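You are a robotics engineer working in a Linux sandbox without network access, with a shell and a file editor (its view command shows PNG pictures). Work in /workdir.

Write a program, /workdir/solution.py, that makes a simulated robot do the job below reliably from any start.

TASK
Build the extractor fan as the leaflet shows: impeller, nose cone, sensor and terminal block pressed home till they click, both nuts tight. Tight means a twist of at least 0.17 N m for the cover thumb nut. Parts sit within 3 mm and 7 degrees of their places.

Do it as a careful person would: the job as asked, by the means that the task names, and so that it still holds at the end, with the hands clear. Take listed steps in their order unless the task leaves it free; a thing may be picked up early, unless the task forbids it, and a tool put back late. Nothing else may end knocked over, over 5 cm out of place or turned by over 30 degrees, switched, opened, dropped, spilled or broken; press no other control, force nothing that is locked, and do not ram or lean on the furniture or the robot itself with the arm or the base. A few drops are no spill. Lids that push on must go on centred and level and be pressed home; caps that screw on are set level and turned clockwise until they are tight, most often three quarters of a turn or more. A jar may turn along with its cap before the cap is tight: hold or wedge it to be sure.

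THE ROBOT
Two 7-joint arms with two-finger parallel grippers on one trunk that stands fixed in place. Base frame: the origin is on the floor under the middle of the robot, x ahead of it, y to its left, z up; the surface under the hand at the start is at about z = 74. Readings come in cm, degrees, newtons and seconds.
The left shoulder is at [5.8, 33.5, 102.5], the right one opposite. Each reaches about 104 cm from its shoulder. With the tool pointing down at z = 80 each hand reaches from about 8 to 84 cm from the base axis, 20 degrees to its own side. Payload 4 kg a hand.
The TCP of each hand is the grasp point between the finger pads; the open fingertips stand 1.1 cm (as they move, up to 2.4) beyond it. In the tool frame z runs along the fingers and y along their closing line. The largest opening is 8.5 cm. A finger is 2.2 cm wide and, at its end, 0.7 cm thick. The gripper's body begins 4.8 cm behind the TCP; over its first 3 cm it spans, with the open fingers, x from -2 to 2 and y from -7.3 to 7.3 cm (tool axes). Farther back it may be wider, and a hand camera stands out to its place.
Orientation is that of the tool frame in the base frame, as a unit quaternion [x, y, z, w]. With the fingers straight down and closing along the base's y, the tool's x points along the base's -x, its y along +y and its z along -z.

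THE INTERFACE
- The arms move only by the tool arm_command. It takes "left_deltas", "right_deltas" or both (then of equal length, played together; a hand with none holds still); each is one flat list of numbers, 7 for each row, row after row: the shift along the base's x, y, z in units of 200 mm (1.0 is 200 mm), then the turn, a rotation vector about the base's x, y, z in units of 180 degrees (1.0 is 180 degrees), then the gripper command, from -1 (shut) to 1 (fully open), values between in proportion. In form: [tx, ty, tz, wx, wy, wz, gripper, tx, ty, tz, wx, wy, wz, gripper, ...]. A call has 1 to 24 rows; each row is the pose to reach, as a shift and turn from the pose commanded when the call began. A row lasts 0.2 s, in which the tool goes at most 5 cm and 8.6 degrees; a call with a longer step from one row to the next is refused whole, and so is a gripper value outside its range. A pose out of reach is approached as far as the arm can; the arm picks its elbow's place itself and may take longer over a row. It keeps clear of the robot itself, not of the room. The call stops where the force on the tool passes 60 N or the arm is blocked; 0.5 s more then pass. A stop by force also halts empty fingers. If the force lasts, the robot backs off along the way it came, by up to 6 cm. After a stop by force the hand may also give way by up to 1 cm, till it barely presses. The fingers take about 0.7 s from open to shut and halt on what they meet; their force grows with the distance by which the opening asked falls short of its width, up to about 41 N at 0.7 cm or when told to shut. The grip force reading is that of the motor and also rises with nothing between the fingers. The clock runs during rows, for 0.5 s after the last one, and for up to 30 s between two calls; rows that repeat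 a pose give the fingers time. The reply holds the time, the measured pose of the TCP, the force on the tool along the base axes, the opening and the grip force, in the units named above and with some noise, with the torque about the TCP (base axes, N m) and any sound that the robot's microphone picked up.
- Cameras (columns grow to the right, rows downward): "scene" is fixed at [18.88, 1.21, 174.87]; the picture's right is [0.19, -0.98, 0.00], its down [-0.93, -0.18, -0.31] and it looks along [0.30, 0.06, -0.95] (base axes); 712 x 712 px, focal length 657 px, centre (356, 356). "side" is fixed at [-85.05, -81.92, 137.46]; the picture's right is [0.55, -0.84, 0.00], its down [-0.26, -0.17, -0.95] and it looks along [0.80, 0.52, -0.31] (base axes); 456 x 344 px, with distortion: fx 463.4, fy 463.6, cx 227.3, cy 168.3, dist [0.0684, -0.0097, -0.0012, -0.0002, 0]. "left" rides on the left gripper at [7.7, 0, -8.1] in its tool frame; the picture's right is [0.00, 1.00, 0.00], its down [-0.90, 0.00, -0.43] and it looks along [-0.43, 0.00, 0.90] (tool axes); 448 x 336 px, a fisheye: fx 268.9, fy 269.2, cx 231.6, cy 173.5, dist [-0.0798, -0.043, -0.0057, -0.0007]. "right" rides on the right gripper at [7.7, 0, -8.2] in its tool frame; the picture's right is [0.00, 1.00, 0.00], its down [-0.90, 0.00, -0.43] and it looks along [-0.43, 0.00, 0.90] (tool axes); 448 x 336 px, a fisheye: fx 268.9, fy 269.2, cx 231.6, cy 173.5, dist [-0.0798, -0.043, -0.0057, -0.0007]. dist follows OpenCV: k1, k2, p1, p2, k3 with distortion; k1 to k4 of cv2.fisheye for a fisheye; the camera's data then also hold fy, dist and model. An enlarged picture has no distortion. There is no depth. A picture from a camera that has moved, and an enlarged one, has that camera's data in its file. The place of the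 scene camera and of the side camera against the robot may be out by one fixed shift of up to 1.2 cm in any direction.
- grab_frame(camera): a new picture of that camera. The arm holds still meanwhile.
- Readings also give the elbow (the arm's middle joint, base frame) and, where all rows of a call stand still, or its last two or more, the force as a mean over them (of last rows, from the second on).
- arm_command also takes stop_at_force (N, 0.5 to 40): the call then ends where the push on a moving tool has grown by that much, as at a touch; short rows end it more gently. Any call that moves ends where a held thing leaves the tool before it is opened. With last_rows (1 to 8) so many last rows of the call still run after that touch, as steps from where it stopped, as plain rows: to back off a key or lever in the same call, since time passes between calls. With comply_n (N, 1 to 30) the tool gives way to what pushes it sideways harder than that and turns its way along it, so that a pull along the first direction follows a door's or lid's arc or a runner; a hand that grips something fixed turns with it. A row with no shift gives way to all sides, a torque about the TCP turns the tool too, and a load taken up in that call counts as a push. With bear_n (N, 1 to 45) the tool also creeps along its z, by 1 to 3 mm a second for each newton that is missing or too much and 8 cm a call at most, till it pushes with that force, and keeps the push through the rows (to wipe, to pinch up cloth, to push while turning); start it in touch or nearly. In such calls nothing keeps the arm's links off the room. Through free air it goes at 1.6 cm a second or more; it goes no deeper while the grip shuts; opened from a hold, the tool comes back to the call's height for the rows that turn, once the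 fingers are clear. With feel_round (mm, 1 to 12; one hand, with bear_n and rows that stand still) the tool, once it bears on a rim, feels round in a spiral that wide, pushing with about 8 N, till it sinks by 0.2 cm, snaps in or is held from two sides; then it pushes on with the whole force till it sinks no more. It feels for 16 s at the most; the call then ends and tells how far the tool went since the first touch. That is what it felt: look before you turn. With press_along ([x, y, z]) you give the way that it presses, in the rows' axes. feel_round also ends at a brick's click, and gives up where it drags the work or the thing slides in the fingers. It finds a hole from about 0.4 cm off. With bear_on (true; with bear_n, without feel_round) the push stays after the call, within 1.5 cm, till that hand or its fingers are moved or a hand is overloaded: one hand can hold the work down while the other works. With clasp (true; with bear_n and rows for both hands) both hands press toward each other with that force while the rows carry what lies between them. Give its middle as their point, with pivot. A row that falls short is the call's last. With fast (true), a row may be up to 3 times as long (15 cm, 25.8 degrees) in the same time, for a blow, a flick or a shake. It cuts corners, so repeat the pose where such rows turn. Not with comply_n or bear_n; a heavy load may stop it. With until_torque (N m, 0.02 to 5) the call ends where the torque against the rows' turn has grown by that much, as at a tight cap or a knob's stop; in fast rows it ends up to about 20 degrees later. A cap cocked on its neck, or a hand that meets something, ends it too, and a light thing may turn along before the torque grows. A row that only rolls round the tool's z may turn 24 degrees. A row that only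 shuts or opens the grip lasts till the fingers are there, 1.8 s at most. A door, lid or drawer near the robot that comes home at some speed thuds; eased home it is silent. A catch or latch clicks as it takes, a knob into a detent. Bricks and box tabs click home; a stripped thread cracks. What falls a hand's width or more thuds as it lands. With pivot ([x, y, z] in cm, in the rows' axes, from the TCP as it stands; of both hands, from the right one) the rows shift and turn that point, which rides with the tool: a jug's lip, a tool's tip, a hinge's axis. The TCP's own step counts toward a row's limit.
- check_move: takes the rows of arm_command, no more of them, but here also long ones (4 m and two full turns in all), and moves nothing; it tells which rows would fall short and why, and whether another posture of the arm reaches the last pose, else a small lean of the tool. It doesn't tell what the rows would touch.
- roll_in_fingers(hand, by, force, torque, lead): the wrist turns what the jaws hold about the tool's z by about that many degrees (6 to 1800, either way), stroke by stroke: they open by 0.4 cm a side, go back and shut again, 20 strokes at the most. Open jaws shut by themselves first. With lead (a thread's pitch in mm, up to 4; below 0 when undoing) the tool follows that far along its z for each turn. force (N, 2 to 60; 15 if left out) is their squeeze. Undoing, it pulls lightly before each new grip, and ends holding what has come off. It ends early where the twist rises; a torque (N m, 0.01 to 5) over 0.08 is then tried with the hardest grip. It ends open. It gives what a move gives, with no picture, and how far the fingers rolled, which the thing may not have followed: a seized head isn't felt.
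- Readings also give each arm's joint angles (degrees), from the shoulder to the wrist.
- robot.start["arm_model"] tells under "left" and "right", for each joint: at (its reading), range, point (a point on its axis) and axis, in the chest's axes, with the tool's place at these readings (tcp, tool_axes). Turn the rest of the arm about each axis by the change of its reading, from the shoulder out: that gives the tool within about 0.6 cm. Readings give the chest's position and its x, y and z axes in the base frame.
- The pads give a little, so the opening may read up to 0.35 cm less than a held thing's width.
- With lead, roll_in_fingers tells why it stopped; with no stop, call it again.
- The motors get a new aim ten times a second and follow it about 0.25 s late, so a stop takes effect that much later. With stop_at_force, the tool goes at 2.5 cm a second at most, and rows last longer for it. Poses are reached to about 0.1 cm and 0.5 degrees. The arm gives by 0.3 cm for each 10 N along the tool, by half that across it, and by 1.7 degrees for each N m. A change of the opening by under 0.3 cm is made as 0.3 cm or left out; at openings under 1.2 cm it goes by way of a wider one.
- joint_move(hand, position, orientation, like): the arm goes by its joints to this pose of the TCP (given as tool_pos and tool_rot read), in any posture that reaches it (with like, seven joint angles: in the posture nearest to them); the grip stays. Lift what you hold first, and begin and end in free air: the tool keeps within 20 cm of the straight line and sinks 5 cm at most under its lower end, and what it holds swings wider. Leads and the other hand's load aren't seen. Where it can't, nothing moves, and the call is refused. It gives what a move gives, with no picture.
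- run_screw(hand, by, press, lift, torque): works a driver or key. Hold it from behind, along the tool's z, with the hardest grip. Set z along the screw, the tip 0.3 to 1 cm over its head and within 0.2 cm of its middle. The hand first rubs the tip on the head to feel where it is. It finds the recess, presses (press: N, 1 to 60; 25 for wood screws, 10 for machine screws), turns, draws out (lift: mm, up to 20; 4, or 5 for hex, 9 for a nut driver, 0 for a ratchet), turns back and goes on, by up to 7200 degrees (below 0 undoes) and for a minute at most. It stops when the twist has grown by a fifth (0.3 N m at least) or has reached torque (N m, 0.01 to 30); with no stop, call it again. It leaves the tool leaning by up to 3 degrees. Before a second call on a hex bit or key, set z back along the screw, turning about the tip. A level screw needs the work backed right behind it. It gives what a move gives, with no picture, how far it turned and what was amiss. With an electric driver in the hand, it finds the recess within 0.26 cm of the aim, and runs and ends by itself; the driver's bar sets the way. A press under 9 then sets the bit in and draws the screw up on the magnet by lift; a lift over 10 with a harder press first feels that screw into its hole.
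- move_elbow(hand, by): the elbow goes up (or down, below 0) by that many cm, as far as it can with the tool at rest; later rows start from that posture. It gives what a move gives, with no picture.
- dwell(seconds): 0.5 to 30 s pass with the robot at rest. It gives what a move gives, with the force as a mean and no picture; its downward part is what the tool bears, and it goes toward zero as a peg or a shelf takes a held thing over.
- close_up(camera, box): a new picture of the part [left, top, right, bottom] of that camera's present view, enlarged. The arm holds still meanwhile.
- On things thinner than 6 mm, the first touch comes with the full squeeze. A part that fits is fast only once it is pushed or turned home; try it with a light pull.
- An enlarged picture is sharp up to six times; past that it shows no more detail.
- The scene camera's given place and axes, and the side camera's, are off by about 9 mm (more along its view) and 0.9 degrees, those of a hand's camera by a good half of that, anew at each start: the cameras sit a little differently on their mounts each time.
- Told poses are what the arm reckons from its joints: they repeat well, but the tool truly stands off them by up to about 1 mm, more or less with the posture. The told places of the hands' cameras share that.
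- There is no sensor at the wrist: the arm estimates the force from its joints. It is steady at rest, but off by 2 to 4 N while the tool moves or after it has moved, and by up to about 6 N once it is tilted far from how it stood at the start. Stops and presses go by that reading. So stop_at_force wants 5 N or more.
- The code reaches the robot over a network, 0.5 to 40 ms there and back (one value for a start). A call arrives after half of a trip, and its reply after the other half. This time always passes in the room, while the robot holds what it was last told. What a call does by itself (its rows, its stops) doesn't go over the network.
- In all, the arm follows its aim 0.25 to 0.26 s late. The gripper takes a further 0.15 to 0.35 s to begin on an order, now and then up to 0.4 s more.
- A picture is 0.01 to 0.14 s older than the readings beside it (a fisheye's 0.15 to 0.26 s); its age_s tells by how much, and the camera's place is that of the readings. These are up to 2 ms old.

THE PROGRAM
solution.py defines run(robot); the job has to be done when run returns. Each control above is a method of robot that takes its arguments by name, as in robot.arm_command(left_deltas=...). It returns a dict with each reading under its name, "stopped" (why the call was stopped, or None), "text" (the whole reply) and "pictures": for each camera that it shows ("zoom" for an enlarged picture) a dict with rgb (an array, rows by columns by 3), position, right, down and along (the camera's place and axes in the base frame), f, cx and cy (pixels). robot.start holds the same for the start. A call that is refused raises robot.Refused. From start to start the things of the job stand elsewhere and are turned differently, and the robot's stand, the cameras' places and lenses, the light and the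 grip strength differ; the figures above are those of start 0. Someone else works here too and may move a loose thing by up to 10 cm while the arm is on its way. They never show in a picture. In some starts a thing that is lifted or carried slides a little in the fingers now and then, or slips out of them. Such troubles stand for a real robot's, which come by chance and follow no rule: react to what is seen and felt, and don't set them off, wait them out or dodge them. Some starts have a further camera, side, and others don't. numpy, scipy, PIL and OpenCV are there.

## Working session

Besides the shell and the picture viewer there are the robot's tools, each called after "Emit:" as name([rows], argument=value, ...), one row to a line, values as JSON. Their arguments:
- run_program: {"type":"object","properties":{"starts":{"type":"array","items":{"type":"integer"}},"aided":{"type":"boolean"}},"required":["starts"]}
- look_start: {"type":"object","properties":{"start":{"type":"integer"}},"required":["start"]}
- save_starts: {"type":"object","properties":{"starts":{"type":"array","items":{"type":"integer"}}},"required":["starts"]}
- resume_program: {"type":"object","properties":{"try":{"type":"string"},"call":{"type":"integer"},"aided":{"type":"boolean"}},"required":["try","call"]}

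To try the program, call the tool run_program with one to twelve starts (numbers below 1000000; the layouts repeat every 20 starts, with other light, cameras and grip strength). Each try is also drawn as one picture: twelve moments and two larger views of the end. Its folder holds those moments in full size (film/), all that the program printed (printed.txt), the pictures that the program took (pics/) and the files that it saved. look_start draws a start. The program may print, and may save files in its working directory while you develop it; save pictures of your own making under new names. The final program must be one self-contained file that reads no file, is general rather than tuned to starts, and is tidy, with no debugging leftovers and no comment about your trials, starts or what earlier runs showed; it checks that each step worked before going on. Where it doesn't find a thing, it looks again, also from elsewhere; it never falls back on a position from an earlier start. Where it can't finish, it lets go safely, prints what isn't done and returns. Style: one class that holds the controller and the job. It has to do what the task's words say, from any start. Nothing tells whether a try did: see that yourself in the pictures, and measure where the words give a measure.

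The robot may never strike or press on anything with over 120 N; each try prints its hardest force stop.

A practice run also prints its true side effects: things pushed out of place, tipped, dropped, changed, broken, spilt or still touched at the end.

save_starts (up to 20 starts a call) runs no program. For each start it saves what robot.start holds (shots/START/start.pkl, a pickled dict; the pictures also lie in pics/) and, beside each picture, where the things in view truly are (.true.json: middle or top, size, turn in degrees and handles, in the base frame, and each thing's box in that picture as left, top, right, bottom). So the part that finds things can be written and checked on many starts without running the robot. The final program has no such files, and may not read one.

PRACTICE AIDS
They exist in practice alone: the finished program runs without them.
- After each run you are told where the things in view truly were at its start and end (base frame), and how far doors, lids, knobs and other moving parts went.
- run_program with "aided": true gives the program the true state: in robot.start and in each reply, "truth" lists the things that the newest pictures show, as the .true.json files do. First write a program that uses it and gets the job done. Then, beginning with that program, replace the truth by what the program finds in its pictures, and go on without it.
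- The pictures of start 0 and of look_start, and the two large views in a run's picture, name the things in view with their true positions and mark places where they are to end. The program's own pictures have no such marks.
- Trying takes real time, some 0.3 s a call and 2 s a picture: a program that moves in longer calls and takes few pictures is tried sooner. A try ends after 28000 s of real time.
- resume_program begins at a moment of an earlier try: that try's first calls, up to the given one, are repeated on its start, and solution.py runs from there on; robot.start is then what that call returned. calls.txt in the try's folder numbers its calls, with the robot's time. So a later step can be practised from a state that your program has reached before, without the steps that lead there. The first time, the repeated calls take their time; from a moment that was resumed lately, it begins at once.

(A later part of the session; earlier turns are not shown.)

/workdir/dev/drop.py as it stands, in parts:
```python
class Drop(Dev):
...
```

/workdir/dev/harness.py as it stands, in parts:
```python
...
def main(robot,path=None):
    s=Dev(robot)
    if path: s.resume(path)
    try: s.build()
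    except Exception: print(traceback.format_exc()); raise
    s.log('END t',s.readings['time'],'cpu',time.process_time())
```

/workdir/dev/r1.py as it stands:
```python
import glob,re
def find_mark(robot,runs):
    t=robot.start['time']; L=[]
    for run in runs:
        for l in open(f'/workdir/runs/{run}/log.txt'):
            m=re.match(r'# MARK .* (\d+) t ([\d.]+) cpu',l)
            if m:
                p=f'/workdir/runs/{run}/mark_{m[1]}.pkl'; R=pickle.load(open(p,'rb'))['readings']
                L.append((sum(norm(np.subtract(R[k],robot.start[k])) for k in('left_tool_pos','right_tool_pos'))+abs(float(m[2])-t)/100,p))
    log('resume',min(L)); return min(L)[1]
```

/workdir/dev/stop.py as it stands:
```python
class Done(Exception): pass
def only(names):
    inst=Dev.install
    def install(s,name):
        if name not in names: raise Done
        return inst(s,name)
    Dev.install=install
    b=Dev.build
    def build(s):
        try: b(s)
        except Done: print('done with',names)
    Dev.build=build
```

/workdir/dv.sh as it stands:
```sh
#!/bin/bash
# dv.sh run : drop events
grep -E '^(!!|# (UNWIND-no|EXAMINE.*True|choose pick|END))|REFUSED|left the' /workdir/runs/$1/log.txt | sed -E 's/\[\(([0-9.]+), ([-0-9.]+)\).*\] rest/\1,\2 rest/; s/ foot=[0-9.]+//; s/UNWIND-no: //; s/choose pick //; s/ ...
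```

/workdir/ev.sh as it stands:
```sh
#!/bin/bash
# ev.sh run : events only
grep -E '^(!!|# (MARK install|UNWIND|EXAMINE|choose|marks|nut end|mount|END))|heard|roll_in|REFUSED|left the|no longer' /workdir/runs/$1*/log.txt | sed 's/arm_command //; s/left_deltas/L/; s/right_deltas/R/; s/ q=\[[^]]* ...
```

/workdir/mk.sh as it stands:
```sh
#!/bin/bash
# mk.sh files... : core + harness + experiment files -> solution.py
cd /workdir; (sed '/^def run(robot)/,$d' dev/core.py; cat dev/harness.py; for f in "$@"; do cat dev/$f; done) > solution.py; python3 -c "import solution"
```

```bash
cd /workdir; ./ev.sh 040 170 | grep -v choose; ./ev.sh 041 170| grep -v choose; grep -E '^(!!|# (MARK|UNWIND-no: DROP))' runs/036_start21/log.txt | grep -A12 "install cover" | head -20 | cut -c1-140
cat > dev/r3.py <<'E'
def run(robot):
    only(['cover']); main(robot,find_mark(robot,['036_start21']))
E
./mk.sh stop.py r1.py r3.py
```

```text
# MARK install motor 364 t 815.60 cpu 0.56
# EXAMINE motor [64.32 14.74 76.  ] False [(0.25, 0)] rest [(0.21, 1.0)]
# EXAMINE motor [66.22 14.94 76.  ] False [(0.26, 0)] rest [(0.2, 1.0)]
# EXAMINE motor [53.15 -3.07 76.46] True [(0.79, 0)] rest [(0.77, -0.73)] | err[ 0.01 -0.08  0.04] yaw=-18.0 tilt=137 foot=73.2 my tilt 137
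!! done with [motor]
# END t 1045.30 cpu 91.57
# MARK install motor 134 t 304.70 cpu 0.39
# EXAMINE motor [41.52 17.37 75.95] False [(0.31, 0)] rest [(0.24, -0.73)]
# EXAMINE motor [42.11 -4.22 76.41] False [(0.38, 0)] rest [(0.25, 1.0)]
# EXAMINE motor [39.52 16.27 75.95] False [(0.37, 0)] rest [(0.32, -0.73)]
# EXAMINE motor [40.32 18.67 76.27] False [(0.3, 0)] rest [(0.22, -0.73)]
# EXAMINE motor [30.52 15.77 75.95] False [(0.27, 0)] rest [(0.2, -0.73)]
# EXAMINE motor [39.01  2.88 76.37] True [(0.8, 0)] rest [(0.4, -0.0)] | err[ 0.08  0.01 -0.04] yaw=33.0 tilt=97 foot=74.2 my tilt 96
!! done with [motor]
# END t 598.90 cpu 133.91
# MARK install cover 649 t 1173.10 cpu 268.15
# MARK insert 660 t 1190.20 cpu 268.74
# UNWIND-no: DROP cover from [53.05 -3.77 88.  ] plate frame [14.43  3.38 13.96]
!! Trouble: the cover was DROPPED.
!! Trouble: the tray on the right was not found.
!! Trouble: the tray on the right was not found.
!! Trouble: the tray on the right was not found.
!! FAILED cover
!! The fan is built.
```

```bash
cd /workdir; cat > dev/r3.py <<'E'
def run(robot):
    Drop.todo=['cover']*3+['first nut']*2+['second nut']*2; Drop.span=(.3,1.); only(Drop.todo[:]); main(robot,find_mark(robot,['036_start21']))
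E
./mk.sh drop.py stop.py r1.py r3.py
```

```text
(no output)
```

Emit:
resume_program(try="036_start21", call=649, aided=true)

```text
start 21: the program ran to its end; ended at 2597 s after 547 calls; force stops 0; side effects: none; picture: runs/042_start21/film.png
truly, at the start (base frame, cm): fan back plate middle [50.8, 11.0, 78.1], turned -95.0 degrees; fan motor middle [43.3, 33.7, 76.3], turned -25.0 degrees; timer board middle [61.0, 31.6, 76.5], turned -90.0 degrees; capacitor middle [62.5, 39.3, 76.3], turned 84.0 degrees; fan cover middle [58.5, -13.8, 78.6], turned -91.0 degrees; impeller middle [49.1, 43.3, 75.7], turned 74.0 degrees; nose cone middle [53.6, 34.5, 75.1], turned 93.0 degrees; humidity sensor middle [60.9, 35.0, 75.0], turned -171.0 degrees; terminal block middle [64.5, 45.8, 75.0], turned 81.0 degrees; cover thumb nut middle [42.9, -12.6, 75.5], turned -32.0 degrees; cover thumb nut middle [42.1, -3.7, 75.5], turned 138.0 degrees; fan parts tray middle [53.6, 37.6, 74.7], turned -90.0 degrees; fan cover tray middle [55.0, -13.7, 74.6], turned -91.0 degrees
truly, at the end (base frame, cm): fan back plate middle [50.9, 10.9, 78.1], turned -94.0 degrees; fan motor middle [50.9, 10.9, 76.4], turned -28.0 degrees; timer board middle [51.6, 4.6, 76.6], turned 86.0 degrees; capacitor middle [46.8, 17.5, 76.4], turned -8.0 degrees; fan cover middle [50.9, 10.9, 78.7], turned -94.0 degrees; impeller middle [50.9, 10.9, 78.5], turned 63.0 degrees; nose cone middle [50.9, 10.9, 80.0], turned 127.0 degrees; humidity sensor middle [51.8, 17.3, 76.2], turned -94.0 degrees; terminal block middle [44.5, 11.3, 76.0], turned 86.0 degrees; cover thumb nut middle [44.1, 4.9, 82.4], turned 43.0 degrees; cover thumb nut middle [57.6, 16.9,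 82.4], turned -19.0 degrees; fan parts tray middle [53.6, 37.6, 74.7], turned -90.0 degrees
Trouble: the cover was DROPPED.
Trouble: the cover was DROPPED.
Trouble: the cover was DROPPED.
Trouble: the first nut is not where it was.
Trouble: the first nut was DROPPED.
Trouble: the first nut was DROPPED.
Trouble: the second nut was DROPPED.
Trouble: the second nut was DROPPED.
The fan is built.
```

```bash
cd /workdir; ./dv.sh 042_start21 170; grep "nut end" runs/042*/log.txt | cut -c1-200
cat > dev/r2.py <<'E'
def run(robot):
    Drop.todo=['motor']+['impeller']*3+['nose cone']*3; Drop.span=(.3,1.); only(Drop.todo[:]); main(robot)
E
./mk.sh drop.py stop.py r2.py
```

```text
# right cover seating 0.52 open 4.80 hd -2 lean 0 strain 0.00
# DROP cover from [55.56 -8.37 88.04] plate frame [18.81  6.25 14.01]
# EXAMINE cover [57.24 -9.91 78.52] True 0.86,0 rest [(0.31, 1.0)] | err[-0.12  0.05 -0.02] yaw=-75.0 tilt=3 my tilt 3
# right cover seating 0.56 open 4.80 hd 15 lean 1 strain 0.00
# DROP cover from [53.39 -3.08 87.33] plate frame [13.77  3.82 13.36]
# EXAMINE cover [52.75 -5.18 78.52] True 0.92,0 rest [(0.3, 1.0)] | err[-0.09  0.06 -0.03] yaw=-89.0 tilt=5 my tilt 5
# right cover seating 0.54 open 4.80 hd 1 lean 0 strain 0.00
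# DROP cover from [46.25  8.51 87.8 ] plate frame [ 2.85 -4.3  13.83]
# EXAMINE cover [43.17  7.96 78.62] True 0.95,0 rest [(0.16, 1.0)] | err[-0.02 -0.01 -0.06] yaw=-91.0 tilt=16 my tilt 16
# right cover seating 0.66 open 4.80 hd 89 lean 0 strain 0.00
# right first nut seating 1.04 open 3.90 hd 0 lean 0 strain 0.09
!! Trouble: the first nut is not where it was.
# EXAMINE first nut [42.17 -3.62 75.45] True 0.78,0 rest [(0.69, 1.0)] | err[-0.02  0.01 -0.02] yaw=138.0 tilt=3 my tilt 3
# right first nut seating 1.40 open 3.90 hd 78 lean -1 strain 0.00
# DROP first nut from [43.64  4.05 85.01] plate frame [ 7.52 -6.53 11.04]
# EXAMINE first nut [47.96  0.79 75.21] True 0.64,0 rest [(0.6, 0.59)] | err[-0.02  0.06 -0.02] yaw=166.0 tilt=53 my tilt 54
# EXAMINE first nut [49.12 -0.45 75.21] True 0.81,0 rest [(0.74, 0.59)] | err[-0.05  0.09 -0.05] yaw=166.0 tilt=53 my tilt 54
# right first nut flat 0.95 open 3.80 hd 90 lean 0 strain 0.00
# right first nut flat 1.33 open 3.80 hd 87 lean 0 strain 0.00
# right first nut turning 0.59 open 3.80 hd 150 lean 6 strain 0.19
# right first nut seating 0.75 open 3.90 hd 89 lean 0 strain 0.00
# DROP first nut from [ 54.86 -11.65  82.89] plate frame [22.21  5.95  8.91]
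# EXAMINE first nut [ 48.43 -18.51  75.45] True 0.72,0 rest [(0.68, -1.0)] | err[-0.07  0.06 -0.05] yaw=118.0 tilt=180 my tilt 180
# right first nut turning 0.37 open 3.79 hd -3 lean -30 strain 0.00
# right first nut turning 1.04 open 3.79 hd -60 lean -30 strain 0.38
# right first nut seating 0.65 open 3.90 hd -1 lean 0 strain 0.02
# right second nut seating 1.71 open 3.90 hd 50 lean 12 strain 0.00
# DROP second nut from [56.73 -4.35 83.84] plate frame [14.62  7.07  9.86]
# EXAMINE second nut [56.64 -5.31 75.57] True 0.75,0 rest [(0.7, -0.0)] | err[-0.02  0.08 -0.13] yaw=174.0 tilt=90 my tilt 90
# right second nut flat 0.56 open 3.80 hd 84 lean 0 strain 0.00
# right second nut turning 0.35 open 3.80 hd 91 lean -30 strain 0.01
# right second nut seating 1.91 open 3.90 hd 72 lean 12 strain 0.00
# DROP second nut from [57.59 16.69 84.64] plate frame [-6.4   6.4  10.66]
# EXAMINE second nut [57.57 16.7  82.34] True 0.7,0 rest [(0.65, 1.0)] | err[-0.01 -0.02 -0.05] yaw=-30.0 tilt=0 my tilt 0
# right second nut seating 2.06 open 3.90 hd 81 lean 12 strain 0.28
!! The fan is built.
# END t 2597.10 cpu 369.15
# nut end | err[ 0.01  0.05 -0.05] yaw=42.0 tilt=0 foot=81.3 | err[-0.03 -0.05 -0.08] yaw=-94.0 tilt=0 foot=74.5
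# nut end | err[-0.02 -0.04  0.01] yaw=-19.0 tilt=0 foot=81.3 | err[-0.08 -0.06 -0.  ] yaw=-94.0 tilt=0 foot=74.5
```

Emit:
run_program(starts=[27,28,29,30], aided=true)

```text
start 27: the program ran to its end; ended at 5818 s after 2099 calls; force stops 0; side effects: none; picture: runs/043_start27/film.png
truly, at the start (base frame, cm): fan back plate middle [40.3, 5.6, 78.1], turned -83.0 degrees; fan motor middle [37.1, 23.7, 76.3], turned -79.0 degrees; timer board middle [53.8, 27.0, 76.5], turned -79.0 degrees; capacitor middle [44.9, 38.0, 76.3], turned -65.0 degrees; fan cover middle [47.6, -22.3, 78.6], turned -89.0 degrees; impeller middle [37.7, 34.0, 75.7], turned -79.0 degrees; nose cone middle [44.5, 25.1, 75.1], turned -79.0 degrees; humidity sensor middle [43.2, 28.8, 75.0], turned -153.0 degrees; terminal block middle [53.4, 33.1, 75.0], turned -13.0 degrees; cover thumb nut middle [34.2, -14.0, 75.5], turned -22.0 degrees; cover thumb nut middle [35.4, -28.4, 75.5], turned -134.0 degrees; fan cover tray middle [44.1, -22.4, 74.6], turned -89.0 degrees; fan parts tray middle [45.3, 31.4, 74.7], turned -79.0 degrees; fan leaflet middle [79.1, -2.3, 87.3], turned -102.0 degrees
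truly, at the end (base frame, cm): fan back plate middle [39.7, 5.1, 78.1], turned -85.0 degrees; fan motor middle [39.7, 5.0, 76.4], turned -24.0 degrees; timer board middle [53.8, 27.0, 76.5], turned -79.0 degrees; capacitor middle [44.9, 38.0, 76.3], turned -65.0 degrees; fan cover middle [47.6, -22.3, 78.6], turned -89.0 degrees; impeller middle [39.7, 5.0, 78.5], turned -77.0 degrees; nose cone middle [38.7, 8.5, 78.2], turned 150.0 degrees; humidity sensor middle [43.3, 28.9, 75.0], turned 95.0 degrees; terminal block middle [53.4, 33.1, 75.0], turned -13.0 degrees; cover thumb nut middle [34.2, -14.0, 75.5], turned -22.0 degrees; cover thumb nut middle [35.4, -28.4, 75.5], turned -134.0 degrees; fan cover tray middle [44.1, -22.4, 74.6], turned -89.0 degrees
Trouble: the motor was DROPPED.
Trouble: the motor does not stand up.
Trouble: the fingers missed the motor.
Trouble: the motor does not stand up.
Trouble: the impeller was DROPPED.
Trouble: the impeller was DROPPED.
Trouble: the impeller was DROPPED.
Trouble: the nose cone was DROPPED.
Trouble: the nose cone was DROPPED.
Trouble: no way to get at the nose cone.
Trouble: no way to get at the nose cone.
Trouble: no way to get at the nose cone.
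Trouble: no way to get at the nose cone.
Trouble: no way to get at the nose cone.
FAILED nose cone
done with ['motor', 'impeller', 'impeller', 'impeller', 'nose cone', 'nose cone', 'nose cone']

start 28: the program ran to its end; ended at 4726 s after 2008 calls; force stops 0; side effects: none; picture: runs/043_start28/film.png
truly, at the start (base frame, cm): fan back plate middle [41.2, 2.3, 78.1], turned -98.0 degrees; fan motor middle [32.3, 22.8, 76.3], turned -102.0 degrees; timer board middle [50.1, 22.6, 76.5], turned -85.0 degrees; capacitor middle [48.0, 26.0, 76.3], turned -113.0 degrees; fan cover middle [48.6, -22.0, 78.6], turned -88.0 degrees; impeller middle [43.4, 34.2, 75.7], turned -54.0 degrees; nose cone middle [40.6, 21.7, 75.1], turned -85.0 degrees; humidity sensor middle [51.3, 37.0, 75.0], turned -112.0 degrees; terminal block middle [54.1, 28.3, 75.0], turned 147.0 degrees; cover thumb nut middle [33.8, -13.8, 75.5], turned -83.0 degrees; cover thumb nut middle [37.4, -31.2, 75.5], turned 53.0 degrees; fan parts tray middle [42.1, 27.8, 74.7], turned -85.0 degrees; fan cover tray middle [45.1, -22.1, 74.6], turned -88.0 degrees; fan leaflet middle [79.5, -1.8, 87.3], turned -94.0 degrees
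truly, at the end (base frame, cm): fan back plate middle [41.2, 2.3, 78.1], turned -98.0 degrees; fan motor middle [41.3, 2.2, 76.4], turned 26.0 degrees; timer board middle [50.1, 22.6, 76.5], turned -85.0 degrees; capacitor middle [48.0, 26.0, 76.3], turned -113.0 degrees; fan cover middle [48.6, -22.0, 78.6], turned -88.0 degrees; impeller middle [41.3, 2.2, 78.5], turned -80.0 degrees; nose cone middle [40.3, 5.9, 78.2], turned 84.0 degrees; humidity sensor middle [51.3, 37.0, 75.0], turned -69.0 degrees; terminal block middle [54.1, 28.3, 75.0], turned 147.0 degrees; cover thumb nut middle [33.8, -13.8, 75.5], turned -83.0 degrees; cover thumb nut middle [37.4, -31.2, 75.5], turned 53.0 degrees; fan parts tray middle [42.1, 27.8, 74.7], turned -85.0 degrees; fan cover tray middle [45.1, -22.1, 74.6], turned -88.0 degrees
Trouble: the motor was DROPPED.
Trouble: the impeller was DROPPED.
Trouble: the impeller was DROPPED.
Trouble: the impeller was DROPPED.
Trouble: the nose cone was DROPPED.
Trouble: the nose cone was DROPPED.
Trouble: no way to get at the nose cone.
Trouble: the nose cone is not where it was.
Trouble: no way to get at the nose cone.
Trouble: the nose cone is not where it was.
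Trouble: the nose cone is not where it was.
FAILED nose cone
done with ['motor', 'impeller', 'impeller', 'impeller', 'nose cone', 'nose cone', 'nose cone']

start 29: the program ran to its end; ended at 2084 s after 916 calls; force stops 0; side effects: none; picture: runs/043_start29/film.png
truly, at the start (base frame, cm): fan back plate middle [41.5, -7.5, 78.1], turned -89.0 degrees; fan motor middle [42.3, 11.6, 76.3], turned -171.0 degrees; timer board middle [52.3, 12.0, 76.5], turned -88.0 degrees; capacitor middle [55.4, 15.9, 76.3], turned 57.0 degrees; fan cover middle [46.4, -36.5, 78.6], turned -112.0 degrees; impeller middle [34.8, 22.3, 75.7], turned 5.0 degrees; nose cone middle [51.7, 15.4, 75.1], turned -177.0 degrees; humidity sensor middle [45.8, 25.7, 75.0], turned -107.0 degrees; terminal block middle [46.2, 16.7, 75.0], turned 104.0 degrees; cover thumb nut middle [37.9, -27.4, 75.5], turned -100.0 degrees; cover thumb nut middle [32.1, -35.7, 75.5], turned -112.0 degrees; fan cover tray middle [43.1, -35.2, 74.6], turned -112.0 degrees; fan leaflet middle [75.6, -19.5, 87.3], turned -100.0 degrees; fan parts tray middle [44.6, 17.7, 74.7], turned -88.0 degrees
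truly, at the end (base frame, cm): fan back plate middle [41.4, -7.7, 78.1], turned -89.0 degrees; fan motor middle [41.5, -7.7, 76.4], turned 133.0 degrees; timer board middle [52.3, 12.0, 76.5], turned -88.0 degrees; capacitor middle [55.4, 15.9, 76.3], turned 57.0 degrees; fan cover middle [46.4, -36.5, 78.6], turned -112.0 degrees; impeller middle [41.5, -7.7, 78.5], turned 2.0 degrees; nose cone middle [32.0, 4.8, 75.1], turned 159.0 degrees; humidity sensor middle [45.8, 25.7, 75.0], turned -103.0 degrees; terminal block middle [46.2, 16.7, 75.0], turned 104.0 degrees; cover thumb nut middle [37.9, -27.4, 75.5], turned -100.0 degrees; cover thumb nut middle [32.1, -35.7, 75.5], turned -112.0 degrees; fan parts tray middle [44.6, 17.7, 74.7], turned -88.0 degrees; fan cover tray middle [43.1, -35.2, 74.6], turned -112.0 degrees; fan leaflet middle [75.6, -19.5, 87.3], turned -100.0 degrees
Trouble: the motor was DROPPED.
Trouble: the impeller was DROPPED.
Trouble: the impeller was DROPPED.
Trouble: the impeller was DROPPED.
Trouble: the nose cone was DROPPED.
Trouble: the nose cone was DROPPED.
Trouble: the nose cone was DROPPED.
Trouble: no way to take the nose cone.
Trouble: no way to get at the nose cone.
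Trouble: no way to get at the nose cone.
Trouble: no way to get at the nose cone.
FAILED nose cone
done with ['motor', 'impeller', 'impeller', 'impeller', 'nose cone', 'nose cone', 'nose cone']

start 30: the program ran to its end; ended at 5684 s after 2311 calls; force stops 0; side effects: none; picture: runs/043_start30/film.png
truly, at the start (base frame, cm): fan back plate middle [43.6, 5.2, 78.1], turned -90.0 degrees; fan motor middle [37.4, 23.5, 76.3], turned 152.0 degrees; timer board middle [51.4, 26.3, 76.5], turned -86.0 degrees; capacitor middle [52.3, 32.1, 76.3], turned 57.0 degrees; fan cover middle [46.1, -17.8, 78.6], turned -94.0 degrees; impeller middle [36.2, 35.2, 75.7], turned -86.0 degrees; nose cone middle [43.2, 27.7, 75.1], turned 112.0 degrees; humidity sensor middle [52.5, 40.7, 75.0], turned -82.0 degrees; terminal block middle [56.6, 24.0, 75.0], turned -88.0 degrees; cover thumb nut middle [30.3, -14.7, 75.5], turned -127.0 degrees; cover thumb nut middle [34.3, -26.0, 75.5], turned 73.0 degrees; fan parts tray middle [43.5, 31.8, 74.7], turned -86.0 degrees; fan leaflet middle [76.4, 18.7, 87.3], turned -103.0 degrees; fan cover tray middle [42.7, -17.5, 74.6], turned -94.0 degrees
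truly, at the end (base frame, cm): fan back plate middle [43.6, 5.2, 78.1], turned -90.0 degrees; fan motor middle [43.7, 5.2, 76.4], turned -63.0 degrees; timer board middle [51.4, 26.3, 76.5], turned -86.0 degrees; capacitor middle [52.3, 32.1, 76.3], turned 57.0 degrees; fan cover middle [46.1, -17.8, 78.6], turned -94.0 degrees; impeller middle [43.7, 5.2, 78.5], turned -83.0 degrees; nose cone middle [42.7, 8.5, 78.4], turned 149.0 degrees; humidity sensor middle [52.5, 40.7, 75.0], turned 27.0 degrees; terminal block middle [56.6, 24.0, 75.0], turned -88.0 degrees; cover thumb nut middle [30.3, -14.7, 75.5], turned -127.0 degrees; cover thumb nut middle [34.3, -26.0, 75.5], turned 73.0 degrees; fan cover tray middle [42.7, -17.5, 74.6], turned -94.0 degrees
Trouble: the motor was DROPPED.
Trouble: the impeller was DROPPED.
Trouble: the impeller was DROPPED.
Trouble: the impeller was DROPPED.
Trouble: the nose cone was DROPPED.
Trouble: no way to get at the nose cone.
Trouble: no way to get at the nose cone.
Trouble: the nose cone is not where it was.
Trouble: no way to get at the nose cone.
Trouble: no way to get at the nose cone.
Trouble: no way to get at the nose cone.
FAILED nose cone
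done with ['motor', 'impeller', 'impeller', 'impeller', 'nose cone', 'nose cone', 'nose cone']
```

```bash
cd /workdir; ./dv.sh 043_start27 150 | head -60 | cut -c1-150
```

```text
# left motor seating 1.22 open 5.20 hd -22 lean 0 strain 0.11
# DROP motor from [40.09  6.61 82.78] plate frame [-1.09 -0.05  8.8 ]
# EXAMINE motor [40.19  5.36 76.42] True 0.82,0 rest [(0.26, -0.73)] | err[-0.02 -0.04 -0.02] yaw=91.0 tilt=159 my tilt 159
# SHOVE motor
# EXAMINE motor [40.19  5.36 76.42] True 0.8,0 rest [(0.23, -0.73)] | err[-0.01 -0.05 -0.  ] yaw=91.0 tilt=159 my tilt 159
# SHOVE motor
# EXAMINE motor [40.19  5.36 76.42] True 0.87,0 rest [(0.26, -0.73)] | err[-0.07 -0.06 -0.09] yaw=91.0 tilt=159 my tilt 159
# SHOVE motor
# EXAMINE motor [38.78  3.14 76.38] True 0.82,0 rest [(0.24, -0.73)] | err[-0.06 -0.05 -0.04] yaw=91.0 tilt=159 my tilt 160
# SHOVE motor
# EXAMINE motor [40.19  5.36 76.42] True 0.86,0 rest [(0.26, -0.73)] | err[-0.06 -0.06 -0.05] yaw=91.0 tilt=159 my tilt 160
# SHOVE motor
# EXAMINE motor [40.19  5.36 76.42] True 0.84,0 rest [(0.28, -0.73)] | err[-0.06 -0.05 -0.06] yaw=91.0 tilt=159 my tilt 159
# SHOVE motor
# EXAMINE motor [40.19  5.36 76.42] True 0.83,0 rest [(0.26, -0.73)] | err[-0.07 -0.07 -0.08] yaw=91.0 tilt=159 my tilt 160
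# SHOVE motor
# EXAMINE motor [40.19  5.36 76.42] True 0.81,0 rest [(0.26, -0.73)] | err[-0.06 -0.06 -0.07] yaw=91.0 tilt=159 my tilt 159
# SHOVE motor
# EXAMINE motor [40.19  5.36 76.42] True 0.83,0 rest [(0.28, -0.73)] | err[-0.01 -0.04 -0.01] yaw=91.0 tilt=159 my tilt 159
!! Trouble: the motor does not stand up.
# EXAMINE motor [40.24  5.37 76.42] True 0.82,0 rest [(0.25, -0.73)] | err[-0.08 -0.05 -0.08] yaw=91.0 tilt=159 my tilt 160
# SHOVE motor
# EXAMINE motor [40.24  5.37 76.42] True 0.88,0 rest [(0.26, -0.73)] | err[-0.1  -0.1  -0.05] yaw=89.0 tilt=159 my tilt 159
# SHOVE motor
# EXAMINE motor [40.24  5.37 76.42] True 0.85,0 rest [(0.26, -0.73)] | err[-0.11 -0.1  -0.07] yaw=89.0 tilt=159 my tilt 159
# SHOVE motor
# EXAMINE motor [40.24  5.37 76.42] True 0.77,0 rest [(0.26, -0.73)] | err[-0.12 -0.12 -0.12] yaw=89.0 tilt=159 my tilt 159
# SHOVE motor
# EXAMINE motor [40.24  5.37 76.42] True 0.85,0 rest [(0.24, -0.73)] | err[-0.04 -0.07 -0.12] yaw=94.0 tilt=159 my tilt 159
# SHOVE motor
# EXAMINE motor [40.24  5.37 76.42] True 0.87,0 rest [(0.24, -0.73)] | err[-0.09 -0.02 -0.04] yaw=90.0 tilt=158 my tilt 158
# SHOVE motor
# EXAMINE motor [40.24  5.37 76.42] True 0.9,0 rest [(0.33, -0.73)] | err[-0.12 -0.07 -0.12] yaw=99.0 tilt=159 my tilt 159
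# left motor turning 2.61 open 5.20 hd 83 lean -9 strain 0.67
!! Trouble: the fingers missed the motor.
# EXAMINE motor [39.53  5.04 76.42] True 0.83,0 rest [(0.25, -0.73)] | err[-0.06 -0.05 -0.09] yaw=98.0 tilt=160 my tilt 160
# SHOVE motor
# EXAMINE motor [39.53  5.04 76.42] True 0.81,0 rest [(0.27, -0.73)] | err[-0.07 -0.05 -0.09] yaw=98.0 tilt=160 my tilt 159
# SHOVE motor
# EXAMINE motor [39.53  5.04 76.42] True 0.84,0 rest [(0.28, -0.73)] | err[-0.08 -0.08 -0.07] yaw=97.0 tilt=160 my tilt 160
# SHOVE motor
# EXAMINE motor [39.53  5.04 76.42] True 0.83,0 rest [(0.25, -0.73)] | err[-0.08 -0.09 -0.06] yaw=97.0 tilt=160 my tilt 160
# SHOVE motor
# EXAMINE motor [39.53  5.04 76.42] True 0.77,0 rest [(0.28, -0.73)] | err[-0.09 -0.08 -0.1 ] yaw=97.0 tilt=160 my tilt 160
# SHOVE motor
# EXAMINE motor [39.53  5.04 76.42] True 0.81,0 rest [(0.25, -0.73)] | err[-0.09 -0.08 -0.1 ] yaw=97.0 tilt=160 my tilt 160
# SHOVE motor
# EXAMINE motor [39.53  5.04 76.42] True 0.84,0 rest [(0.27, -0.73)] | err[-0.09 -0.1  -0.08] yaw=97.0 tilt=160 my tilt 160
# SHOVE motor
# EXAMINE motor [39.53  5.04 76.42] True 0.8,0 rest [(0.26, -0.73)] | err[-0.1  -0.1  -0.11] yaw=97.0 tilt=160 my tilt 160
# SHOVE motor
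# EXAMINE motor [40.37  5.08 76.38] True 0.88,0 rest [(0.87, -0.0)] | err[-0.02 -0.08 -0.03] yaw=73.0 tilt=90 my tilt 90
!! Trouble: the motor does not stand up.
# EXAMINE motor [40.27  4.78 76.38] True 0.87,0 rest [(0.85, -0.0)] | err[-0.04 -0.05 -0.04] yaw=73.0 tilt=90 my tilt 90
# left motor flat 0.96 open 4.50 hd -17 lean 0 strain 0.04
# left motor turning 0.60 open 5.19 hd -120 lean -30 strain 0.02
# left motor seating 1.41 open 5.20 hd 50 lean 0 strain 0.10
# left impeller seating 0.52 open 4.18 hd -21 lean 0 strain 0.10
# DROP impeller from [38.27 24.28 82.23] plate frame [-19.29   0.42   8.25]
# EXAMINE impeller [36.93 32.82 75.71] True 0.87,0 rest [(0.87, 1.0)] | err[-0.08 -0.02  0.01] yaw=-63.0 tilt=0 my tilt 0
```

```bash
cd /workdir; for r in 28 29 30; do echo == $r; ./dv.sh 043_start$r 150 | awk '/DROP nose/{f=1} f' | head -24; done
```

```text
== 28
# DROP nose cone from [40.85 12.49 81.8 ] plate frame [-10.01  -1.7    7.74]
# EXAMINE nose cone [36.17 24.97 74.77] True 0.82,0 rest [(0.65, 1.0)] | err[-0.16 -0.02  0.49] yaw=88.0 tilt=171 my tilt 9
# left nose cone seating 0.64 open 3.60 hd -76 lean -5 strain 0.31
# DROP nose cone from [40.9   3.41 81.83] plate frame [-1.02 -0.39  7.76]
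# EXAMINE nose cone [ 31.54 -11.67  75.44] True 0.62,0 rest [(0.64, -1.0)] | err[ -6.73 -19.55  -3.43] yaw=84.0 tilt=140 my tilt 180
# EXAMINE nose cone [42.44  8.33 75.84] True 0.6,0 rest [(0.51, 0.0)] | err[ 2.47  2.78 -2.54] yaw=84.0 tilt=140 my tilt 122
# EXAMINE nose cone [ 57.61 -11.17  75.74] True 0.59,0 rest [(0.47, -0.0)] | err[ 17.57 -18.94  -1.06] yaw=84.0 tilt=140 my tilt 133
# EXAMINE nose cone [20.97 19.92 74.37] True 0.6,0 rest [(0.48, 0.0)] | err[-19.44  13.31  -2.33] yaw=84.0 tilt=140 my tilt 53
# EXAMINE nose cone [20.37 23.82 75.04] True 0.63,0 rest [(0.31, 0.0)] | err[-18.69  20.42  -0.89] yaw=84.0 tilt=140 my tilt 117
# EXAMINE nose cone [20.97 17.52 74.37] True 0.6,0 rest [(0.46, -0.0)] | err[-18.79   9.74  -1.53] yaw=84.0 tilt=140 my tilt 91
# EXAMINE nose cone [28.61 18.03 75.16] True 0.56,0 rest [(0.29, 1.0)] | err[-10.49  10.68  -2.98] yaw=84.0 tilt=140 my tilt 37
# SHOVE nose cone
!! Trouble: no way to get at the nose cone.
# EXAMINE nose cone [ 31.55 -11.7   75.44] True 0.58,0 rest [(0.77, -1.0)] | err[ -6.72 -19.54  -3.42] yaw=84.0 tilt=140 my tilt 180
# EXAMINE nose cone [42.65  9.   74.87] True 0.66,0 rest [(0.53, 0.0)] | err[ 2.46  2.41 -2.32] yaw=84.0 tilt=140 my tilt 64
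# EXAMINE nose cone [ 57.55 -11.1   75.74] True 0.6,0 rest [(0.45, 0.0)] | err[ 17.54 -19.56  -0.43] yaw=84.0 tilt=140 my tilt 53
# EXAMINE nose cone [20.95 17.32 74.37] True 0.62,0 rest [(0.55, -1.0)] | err[-21.67  10.85  -3.83] yaw=84.0 tilt=140 my tilt 180
# EXAMINE nose cone [21.15 30.82 74.37] True 0.57,0 rest [(0.39, 0.0)] | err[-20.46  24.68  -0.75] yaw=84.0 tilt=140 my tilt 99
# SHOVE nose cone
# EXAMINE nose cone [42.58  8.94 74.87] True 0.65,0 rest [(0.59, -0.0)] | err[ 2.44  2.37 -2.53] yaw=84.0 tilt=140 my tilt 90
# EXAMINE nose cone [50.85 23.52 75.56] True 0.58,0 rest [(0.53, 0.0)] | err[10.45 17.53 -2.63] yaw=84.0 tilt=140 my tilt 90
# EXAMINE nose cone [ 31.65 -11.7   75.44] True 0.6,0 rest [(0.65, -1.0)] | err[ -6.74 -19.57  -3.43] yaw=84.0 tilt=140 my tilt 180
# EXAMINE nose cone [ 57.55 -11.    75.74] True 0.58,0 rest [(0.36, 1.0)] | err[ 17.59 -19.29  -0.63] yaw=84.0 tilt=140 my tilt 41
# EXAMINE nose cone [20.45 23.82 75.04] True 0.66,0 rest [(0.47, -0.0)] | err[-21.69  18.25  -1.46] yaw=84.0 tilt=140 my tilt 103
== 29
# DROP nose cone from [45.51  1.31 84.71] plate frame [-8.88  4.11 10.68]
# EXAMINE nose cone [54.79  5.02 74.33] True 0.84,0 rest [(0.63, -1.0)] | err[0.08 0.13 0.05] yaw=-93.0 tilt=171 my tilt 174
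# left nose cone turning 1.32 open 3.59 hd -95 lean -25 strain 0.27
# left nose cone turning 0.49 open 3.59 hd 60 lean -30 strain 0.16
# left nose cone seating 0.54 open 3.60 hd -20 lean 0 strain 0.00
# DROP nose cone from [39.29  9.54 81.72] plate frame [-17.18  -1.92   7.69]
# EXAMINE nose cone [39.12 11.56 74.73] True 0.8,0 rest [(0.73, 1.0)] | err[0.06 0.12 0.07] yaw=-129.0 tilt=0 my tilt 0
# left nose cone seating 0.44 open 3.60 hd -88 lean 0 strain 0.00
# DROP nose cone from [41.27 -5.44 81.83] plate frame [-2.19 -0.25  7.8 ]
# EXAMINE nose cone [32.28  4.95 75.3 ] True 0.61,0 rest [(0.55, 1.0)] | err[-0.03  0.09 -0.31] yaw=159.0 tilt=91 my tilt 0
# EXAMINE nose cone [31.92  7.58 75.4 ] True 0.72,0 rest [(0.65, -1.0)] | err[-0.13 -0.22 -0.76] yaw=159.0 tilt=91 my tilt 180
# left nose cone turning 0.78 open 3.60 hd -92 lean -30 strain 0.00
# left nose cone turning 10.21 open 3.60 hd -89 lean -30 strain 0.00
!! Trouble: no way to take the nose cone.
# EXAMINE nose cone [32.07  4.88 75.3 ] True 0.61,0 rest [(0.52, 1.0)] | err[ 0.01  0.04 -0.03] yaw=159.0 tilt=91 my tilt 8
# EXAMINE nose cone [52.12 12.78 75.53] True 0.74,0 rest [(0.71, 0.0)] | err[20.55  7.33  0.42] yaw=159.0 tilt=91 my tilt 90
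# SHOVE nose cone
!! Trouble: no way to get at the nose cone.
# EXAMINE nose cone [35.65  6.53 75.13] True 0.6,0 rest [(0.27, -1.0)] | err[1.22 0.39 0.85] yaw=159.0 tilt=91 my tilt 139
# EXAMINE nose cone [31.94  4.92 74.33] True 0.64,0 rest [(0.55, 1.0)] | err[0.03 0.08 0.  ] yaw=159.0 tilt=91 my tilt 8
# EXAMINE nose cone [58.24  7.52 75.53] True 0.62,0 rest [(0.55, 0.0)] | err[27.95  5.32  0.03] yaw=159.0 tilt=91 my tilt 90
# EXAMINE nose cone [ 32.66 -22.22  75.13] True 0.56,0 rest [(0.5, -0.0)] | err[  0.34 -28.9    0.43] yaw=159.0 tilt=91 my tilt 90
# EXAMINE nose cone [21.14 21.82 75.13] True 0.6,0 rest [(0.41, 1.0)] | err[-11.    14.66   1.3 ] yaw=159.0 tilt=91 my tilt 44
# EXAMINE nose cone [59.66  9.28 75.13] True 0.6,0 rest [(0.44, -0.0)] | err[27.43  4.49 -0.2 ] yaw=159.0 tilt=91 my tilt 83
== 30
# DROP nose cone from [43.63  7.35 81.87] plate frame [-2.2  -0.04  7.81]
# EXAMINE nose cone [43.68  5.09 79.94] True 0.7,0 rest [(0.0, 0.0)] | err[ 0.1  -0.21  0.03] yaw=147.0 tilt=125 my tilt 53
# EXAMINE nose cone [52.24 26.98 75.56] True 0.56,0 rest [(0.54, 0.0)] | err[ 8.76 18.43 -2.73] yaw=147.0 tilt=125 my tilt 90
# SHOVE nose cone
# EXAMINE nose cone [44.19 11.88 74.87] True 0.58,0 rest [(0.51, -1.0)] | err[ 1.55  3.36 -3.53] yaw=149.0 tilt=102 my tilt 180
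# EXAMINE nose cone [52.34 26.98 75.56] True 0.6,0 rest [(0.47, -0.0)] | err[ 8.45 17.89 -2.09] yaw=149.0 tilt=102 my tilt 92
# EXAMINE nose cone [51.28  1.39 75.66] True 0.56,0 rest [(0.53, -0.0)] | err[ 9.21 -6.55 -2.74] yaw=149.0 tilt=102 my tilt 90
# SHOVE nose cone
!! Trouble: no way to get at the nose cone.
# EXAMINE nose cone [51.85 27.08 75.56] True 0.58,0 rest [(0.6, 0.0)] | err[ 8.19 18.28 -2.83] yaw=149.0 tilt=102 my tilt 90
# SHOVE nose cone
!! Trouble: no way to get at the nose cone.
# EXAMINE nose cone [52.23 26.95 75.56] True 0.57,0 rest [(0.43, 0.0)] | err[ 9.67 18.98 -2.6 ] yaw=149.0 tilt=102 my tilt 111
# EXAMINE nose cone [58.53 23.65 75.16] True 0.58,0 rest [(0.39, -0.0)] | err[15.75 15.37 -3.28] yaw=149.0 tilt=102 my tilt 72
# SHOVE nose cone
# EXAMINE nose cone [52.33 26.95 75.56] True 0.58,0 rest [(0.48, 0.0)] | err[ 8.39 18.24 -1.93] yaw=149.0 tilt=102 my tilt 88
# EXAMINE nose cone [58.73 23.55 75.16] True 0.56,0 rest [(0.38, 0.0)] | err[15.91 15.07 -3.56] yaw=149.0 tilt=102 my tilt 113
# left nose cone flat 5.22 open 3.60 hd 94 lean 0 strain 0.58
# left nose cone flat 1.86 open 3.60 hd 94 lean 0 strain 0.56
!! Trouble: the nose cone is not where it was.
# EXAMINE nose cone [51.75 27.08 75.56] True 0.68,0 rest [(0.56, 0.0)] | err[ 9.71 18.38 -3.59] yaw=149.0 tilt=102 my tilt 89
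# EXAMINE nose cone [44.21 12.   74.87] True 0.56,0 rest [(0.47, 1.0)] | err[ 1.74  3.16 -2.46] yaw=149.0 tilt=102 my tilt 7
# SHOVE nose cone
!! Trouble: no way to get at the nose cone.
```

```bash
cd /workdir; cat dev/vw.py; for r in 28 29 30; do echo == $r; grep -nE 'close_up|# EXAMINE nose|DROP nose' runs/043_start$r/log.txt | awk '/DROP nose/{f=1} f' | awk '/close_up/{split($1,a,":"); n=n" "a[2]; next} {print n, "|", substr($0,1,70), $(NF-5),$(NF-4),$(NF-3),$(NF-2),$(NF-1),$NF; n=""}' | head -16; done
```

```text
"""vw.py OUT cols size view.pkl... : raw views montage"""
import sys,pickle,cv2,numpy as np
sys.path[:0]=['/workdir/dev']
from PIL import Image
def load(p):
    d=pickle.load(open(p,'rb')); d['view']['rgb']=cv2.imdecode(d['view']['rgb'],1); return d
if __name__=='__main__':
    out,cols,size=sys.argv[1],int(sys.argv[2]),int(sys.argv[3]); L=sys.argv[4:]
    M=Image.new('RGB',(cols*size,-(-len(L)//cols)*size))
    for i,p in enumerate(L):
        im=load(p)['view']['rgb']; im=(255*(im/255)**.7).astype(np.uint8); M.paste(Image.fromarray(im).resize((size,size),Image.LANCZOS),(i%cols*size,i//cols*size))
    M.save(out)
== 28
 | 1019:# UNWIND-no: DROP nose cone from [40.85 12.49 81.8 ] plate frame  ] plate frame [-10.01 -1.7 7.74]
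 318 321 326 329 332 335 | 1146:# EXAMINE nose cone [36.17 24.97 74.77] True [(0.82, 0)] rest [(0 yaw=88.0 tilt=171 foot=74.1 my tilt 9
 338 343 | 1163:# UNWIND-no: DROP nose cone from [40.9   3.41 81.83] plate frame  81.83] plate frame [-1.02 -0.39 7.76]
 351 354 359 362 365 368 | 1346:# EXAMINE nose cone [41.11  2.33 79.94] False [(0.48, 0)] rest [( False [(0.48, 0)] rest [(0.0, -0.0)]
 371 374 377 | 1439:# EXAMINE nose cone [ 31.54 -11.67  75.44] True [(0.62, 0)] rest  yaw=84.0 tilt=140 foot=76.8 my tilt 180
 380 383 386 | 1588:# EXAMINE nose cone [42.44  8.33 75.84] True [(0.6, 0)] rest [(0. yaw=84.0 tilt=140 foot=76.8 my tilt 122
 389 392 395 398 | 1689:# EXAMINE nose cone [29.77 16.12 75.56] False [(0.46, 0)] rest [( False [(0.46, 0)] rest [(0.3, 1.0)]
 401 404 407 | 1782:# EXAMINE nose cone [55.97 18.92 75.44] False [(0.47, 0)] rest [( False [(0.47, 0)] rest [(0.46, -1.0)]
 411 414 417 | 1876:# EXAMINE nose cone [27.67 37.02 75.56] False [(0.5, 0)] rest [(0 False [(0.5, 0)] rest [(0.35, 1.0)]
 420 423 426 429 | 1977:# EXAMINE nose cone [ 57.61 -11.17  75.74] True [(0.59, 0)] rest  yaw=84.0 tilt=140 foot=76.8 my tilt 133
 433 436 439 442 | 2079:# EXAMINE nose cone [55.07 38.92 75.56] False [(0.48, 0)] rest [( False [(0.48, 0)] rest [(0.38, -0.0)]
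 445 448 452 455 | 2181:# EXAMINE nose cone [20.97 19.92 74.37] True [(0.6, 0)] rest [(0. yaw=84.0 tilt=140 foot=76.8 my tilt 53
 459 462 466 | 2276:# EXAMINE nose cone [20.37 23.82 75.04] True [(0.63, 0)] rest [(0 yaw=84.0 tilt=140 foot=76.8 my tilt 117
 470 474 477 | 2371:# EXAMINE nose cone [20.97 17.52 74.37] True [(0.6, 0)] rest [(0. yaw=84.0 tilt=140 foot=76.8 my tilt 91
 480 483 486 489 | 2472:# EXAMINE nose cone [ 30.51 -13.77  75.16] False [(0.49, 0)] rest False [(0.49, 0)] rest [(0.4, 0.0)]
 493 496 499 | 2566:# EXAMINE nose cone [28.61 18.03 75.16] True [(0.56, 0)] rest [(0 yaw=84.0 tilt=140 foot=76.8 my tilt 37
== 29
 | 1085:# UNWIND-no: DROP nose cone from [45.51  1.31 84.71] plate frame  84.71] plate frame [-8.88 4.11 10.68]
 307 310 315 318 321 324 | 1212:# EXAMINE nose cone [54.79  5.02 74.33] True [(0.84, 0)] rest [(0 yaw=-93.0 tilt=171 foot=73.7 my tilt 174
 327 332 341 346 354 359 | 1264:# UNWIND-no: DROP nose cone from [39.29  9.54 81.72] plate frame  81.72] plate frame [-17.18 -1.92 7.69]
 367 370 375 378 381 384 | 1391:# EXAMINE nose cone [39.12 11.56 74.73] True [(0.8, 0)] rest [(0. yaw=-129.0 tilt=0 foot=74.4 my tilt 0
 387 392 | 1408:# UNWIND-no: DROP nose cone from [41.27 -5.44 81.83] plate frame  plate frame [-2.19 -0.25 7.8 ]
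 400 403 408 411 414 417 | 1535:# EXAMINE nose cone [32.28  4.95 75.3 ] True [(0.61, 0)] rest [(0 yaw=159.0 tilt=91 foot=73.5 my tilt 0
 420 423 426 | 1675:# EXAMINE nose cone [41.49 -7.59 79.9 ] False [(0.5, 0)] rest [(0 False [(0.5, 0)] rest [(0.0, -1.0)]
 429 432 435 | 1768:# EXAMINE nose cone [56.48  6.75 75.13] False [(0.47, 0)] rest [( False [(0.47, 0)] rest [(0.4, -0.0)]
 438 441 444 447 | 1869:# EXAMINE nose cone [58.12  7.48 75.53] False [(0.47, 0)] rest [( False [(0.47, 0)] rest [(0.41, -1.0)]
 450 453 456 | 1962:# EXAMINE nose cone [58.22 28.18 75.53] False [(0.39, 0)] rest [( False [(0.39, 0)] rest [(0.33, 0.0)]
 459 462 465 | 2055:# EXAMINE nose cone [31.92  7.58 75.4 ] True [(0.72, 0)] rest [(0 yaw=159.0 tilt=91 foot=73.5 my tilt 180
 468 473 476 481 484 487 490 | 2189:# EXAMINE nose cone [32.07  4.88 75.3 ] True [(0.61, 0)] rest [(0 yaw=159.0 tilt=91 foot=73.5 my tilt 8
 493 496 499 | 2282:# EXAMINE nose cone [30.57 19.98 75.13] False [(0.48, 0)] rest [( False [(0.48, 0)] rest [(0.38, -0.0)]
 502 505 508 | 2429:# EXAMINE nose cone [41.52 -7.61 79.9 ] False [(0.51, 0)] rest [( False [(0.51, 0)] rest [(0.0, 1.0)]
 511 514 517 520 | 2530:# EXAMINE nose cone [58.22  7.58 75.53] False [(0.48, 0)] rest [( False [(0.48, 0)] rest [(0.38, 0.0)]
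 523 526 529 | 2623:# EXAMINE nose cone [52.12 12.78 75.53] True [(0.74, 0)] rest [(0 yaw=159.0 tilt=91 foot=73.5 my tilt 90
== 30
 | 977:# UNWIND-no: DROP nose cone from [43.63  7.35 81.87] plate frame [ 81.87] plate frame [-2.2 -0.04 7.81]
 287 290 295 298 301 304 | 1160:# EXAMINE nose cone [43.68  5.09 79.94] True [(0.7, 0)] rest [(0. yaw=147.0 tilt=125 foot=76.7 my tilt 53
 307 310 313 | 1253:# EXAMINE nose cone [56.49 -8.66 75.44] False [(0.5, 0)] rest [(0 False [(0.5, 0)] rest [(0.37, -0.0)]
 316 319 322 | 1402:# EXAMINE nose cone [44.19 11.24 75.83] False [(0.52, 0)] rest [( False [(0.52, 0)] rest [(0.48, -1.0)]
 325 328 331 334 | 1503:# EXAMINE nose cone [31.14 20.08 75.56] False [(0.33, 0)] rest [( False [(0.33, 0)] rest [(0.25, -1.0)]
 337 340 343 | 1596:# EXAMINE nose cone [52.24 26.98 75.56] True [(0.56, 0)] rest [(0 yaw=147.0 tilt=125 foot=76.7 my tilt 90
 346 349 352 | 1689:# EXAMINE nose cone [51.44 32.78 75.44] False [(0.46, 0)] rest [( False [(0.46, 0)] rest [(0.31, -1.0)]
 355 358 361 364 367 | 1798:# EXAMINE nose cone [56.34 44.18 75.16] False [(0.42, 0)] rest [( False [(0.42, 0)] rest [(0.41, -0.0)]
 370 373 376 | 1891:# EXAMINE nose cone [29.04 41.38 75.56] False [(0.43, 0)] rest [( False [(0.43, 0)] rest [(0.27, 0.0)]
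 379 382 385 | 1984:# EXAMINE nose cone [56.84 42.38 75.56] False [(0.45, 0)] rest [( False [(0.45, 0)] rest [(0.17, 0.0)]
 388 391 395 398 | 2086:# EXAMINE nose cone [25.04 44.98 74.37] False [(0.38, 0)] rest [( False [(0.38, 0)] rest [(0.16, -0.0)]
 401 405 408 | 2180:# EXAMINE nose cone [21.54 19.08 75.33] False [(0.35, 0)] rest [( False [(0.35, 0)] rest [(0.16, -1.0)]
 413 416 419 | 2276:# EXAMINE nose cone [11.94 46.58 75.16] False [(0.4, 0)] rest [(0 False [(0.4, 0)] rest [(0.23, -0.0)]
 422 425 428 431 | 2377:# EXAMINE nose cone [29.18 -8.81 75.56] False [(0.45, 0)] rest [( False [(0.45, 0)] rest [(0.18, 1.0)]
 434 437 440 | 2470:# EXAMINE nose cone [ 28.98 -10.91  75.16] False [(0.35, 0)] rest False [(0.35, 0)] rest [(0.33, -0.0)]
 443 446 449 | 2563:# EXAMINE nose cone [ 11.98 -10.31  74.37] False [(0.08, 0)] rest False [(0.08, 0)] rest [(0.03, -1.0)]
```

```bash
cd /workdir; R=runs/043_start; python3 dev/vw.py /tmp/m.png 6 250 ${R}28/view0{329,332,335,362,365,368}.pkl ${R}29/view0{318,321,324,378,381,384,411,414,417}.pkl ${R}30/view0{298,301,304}.pkl
```

```text
(no output)
```

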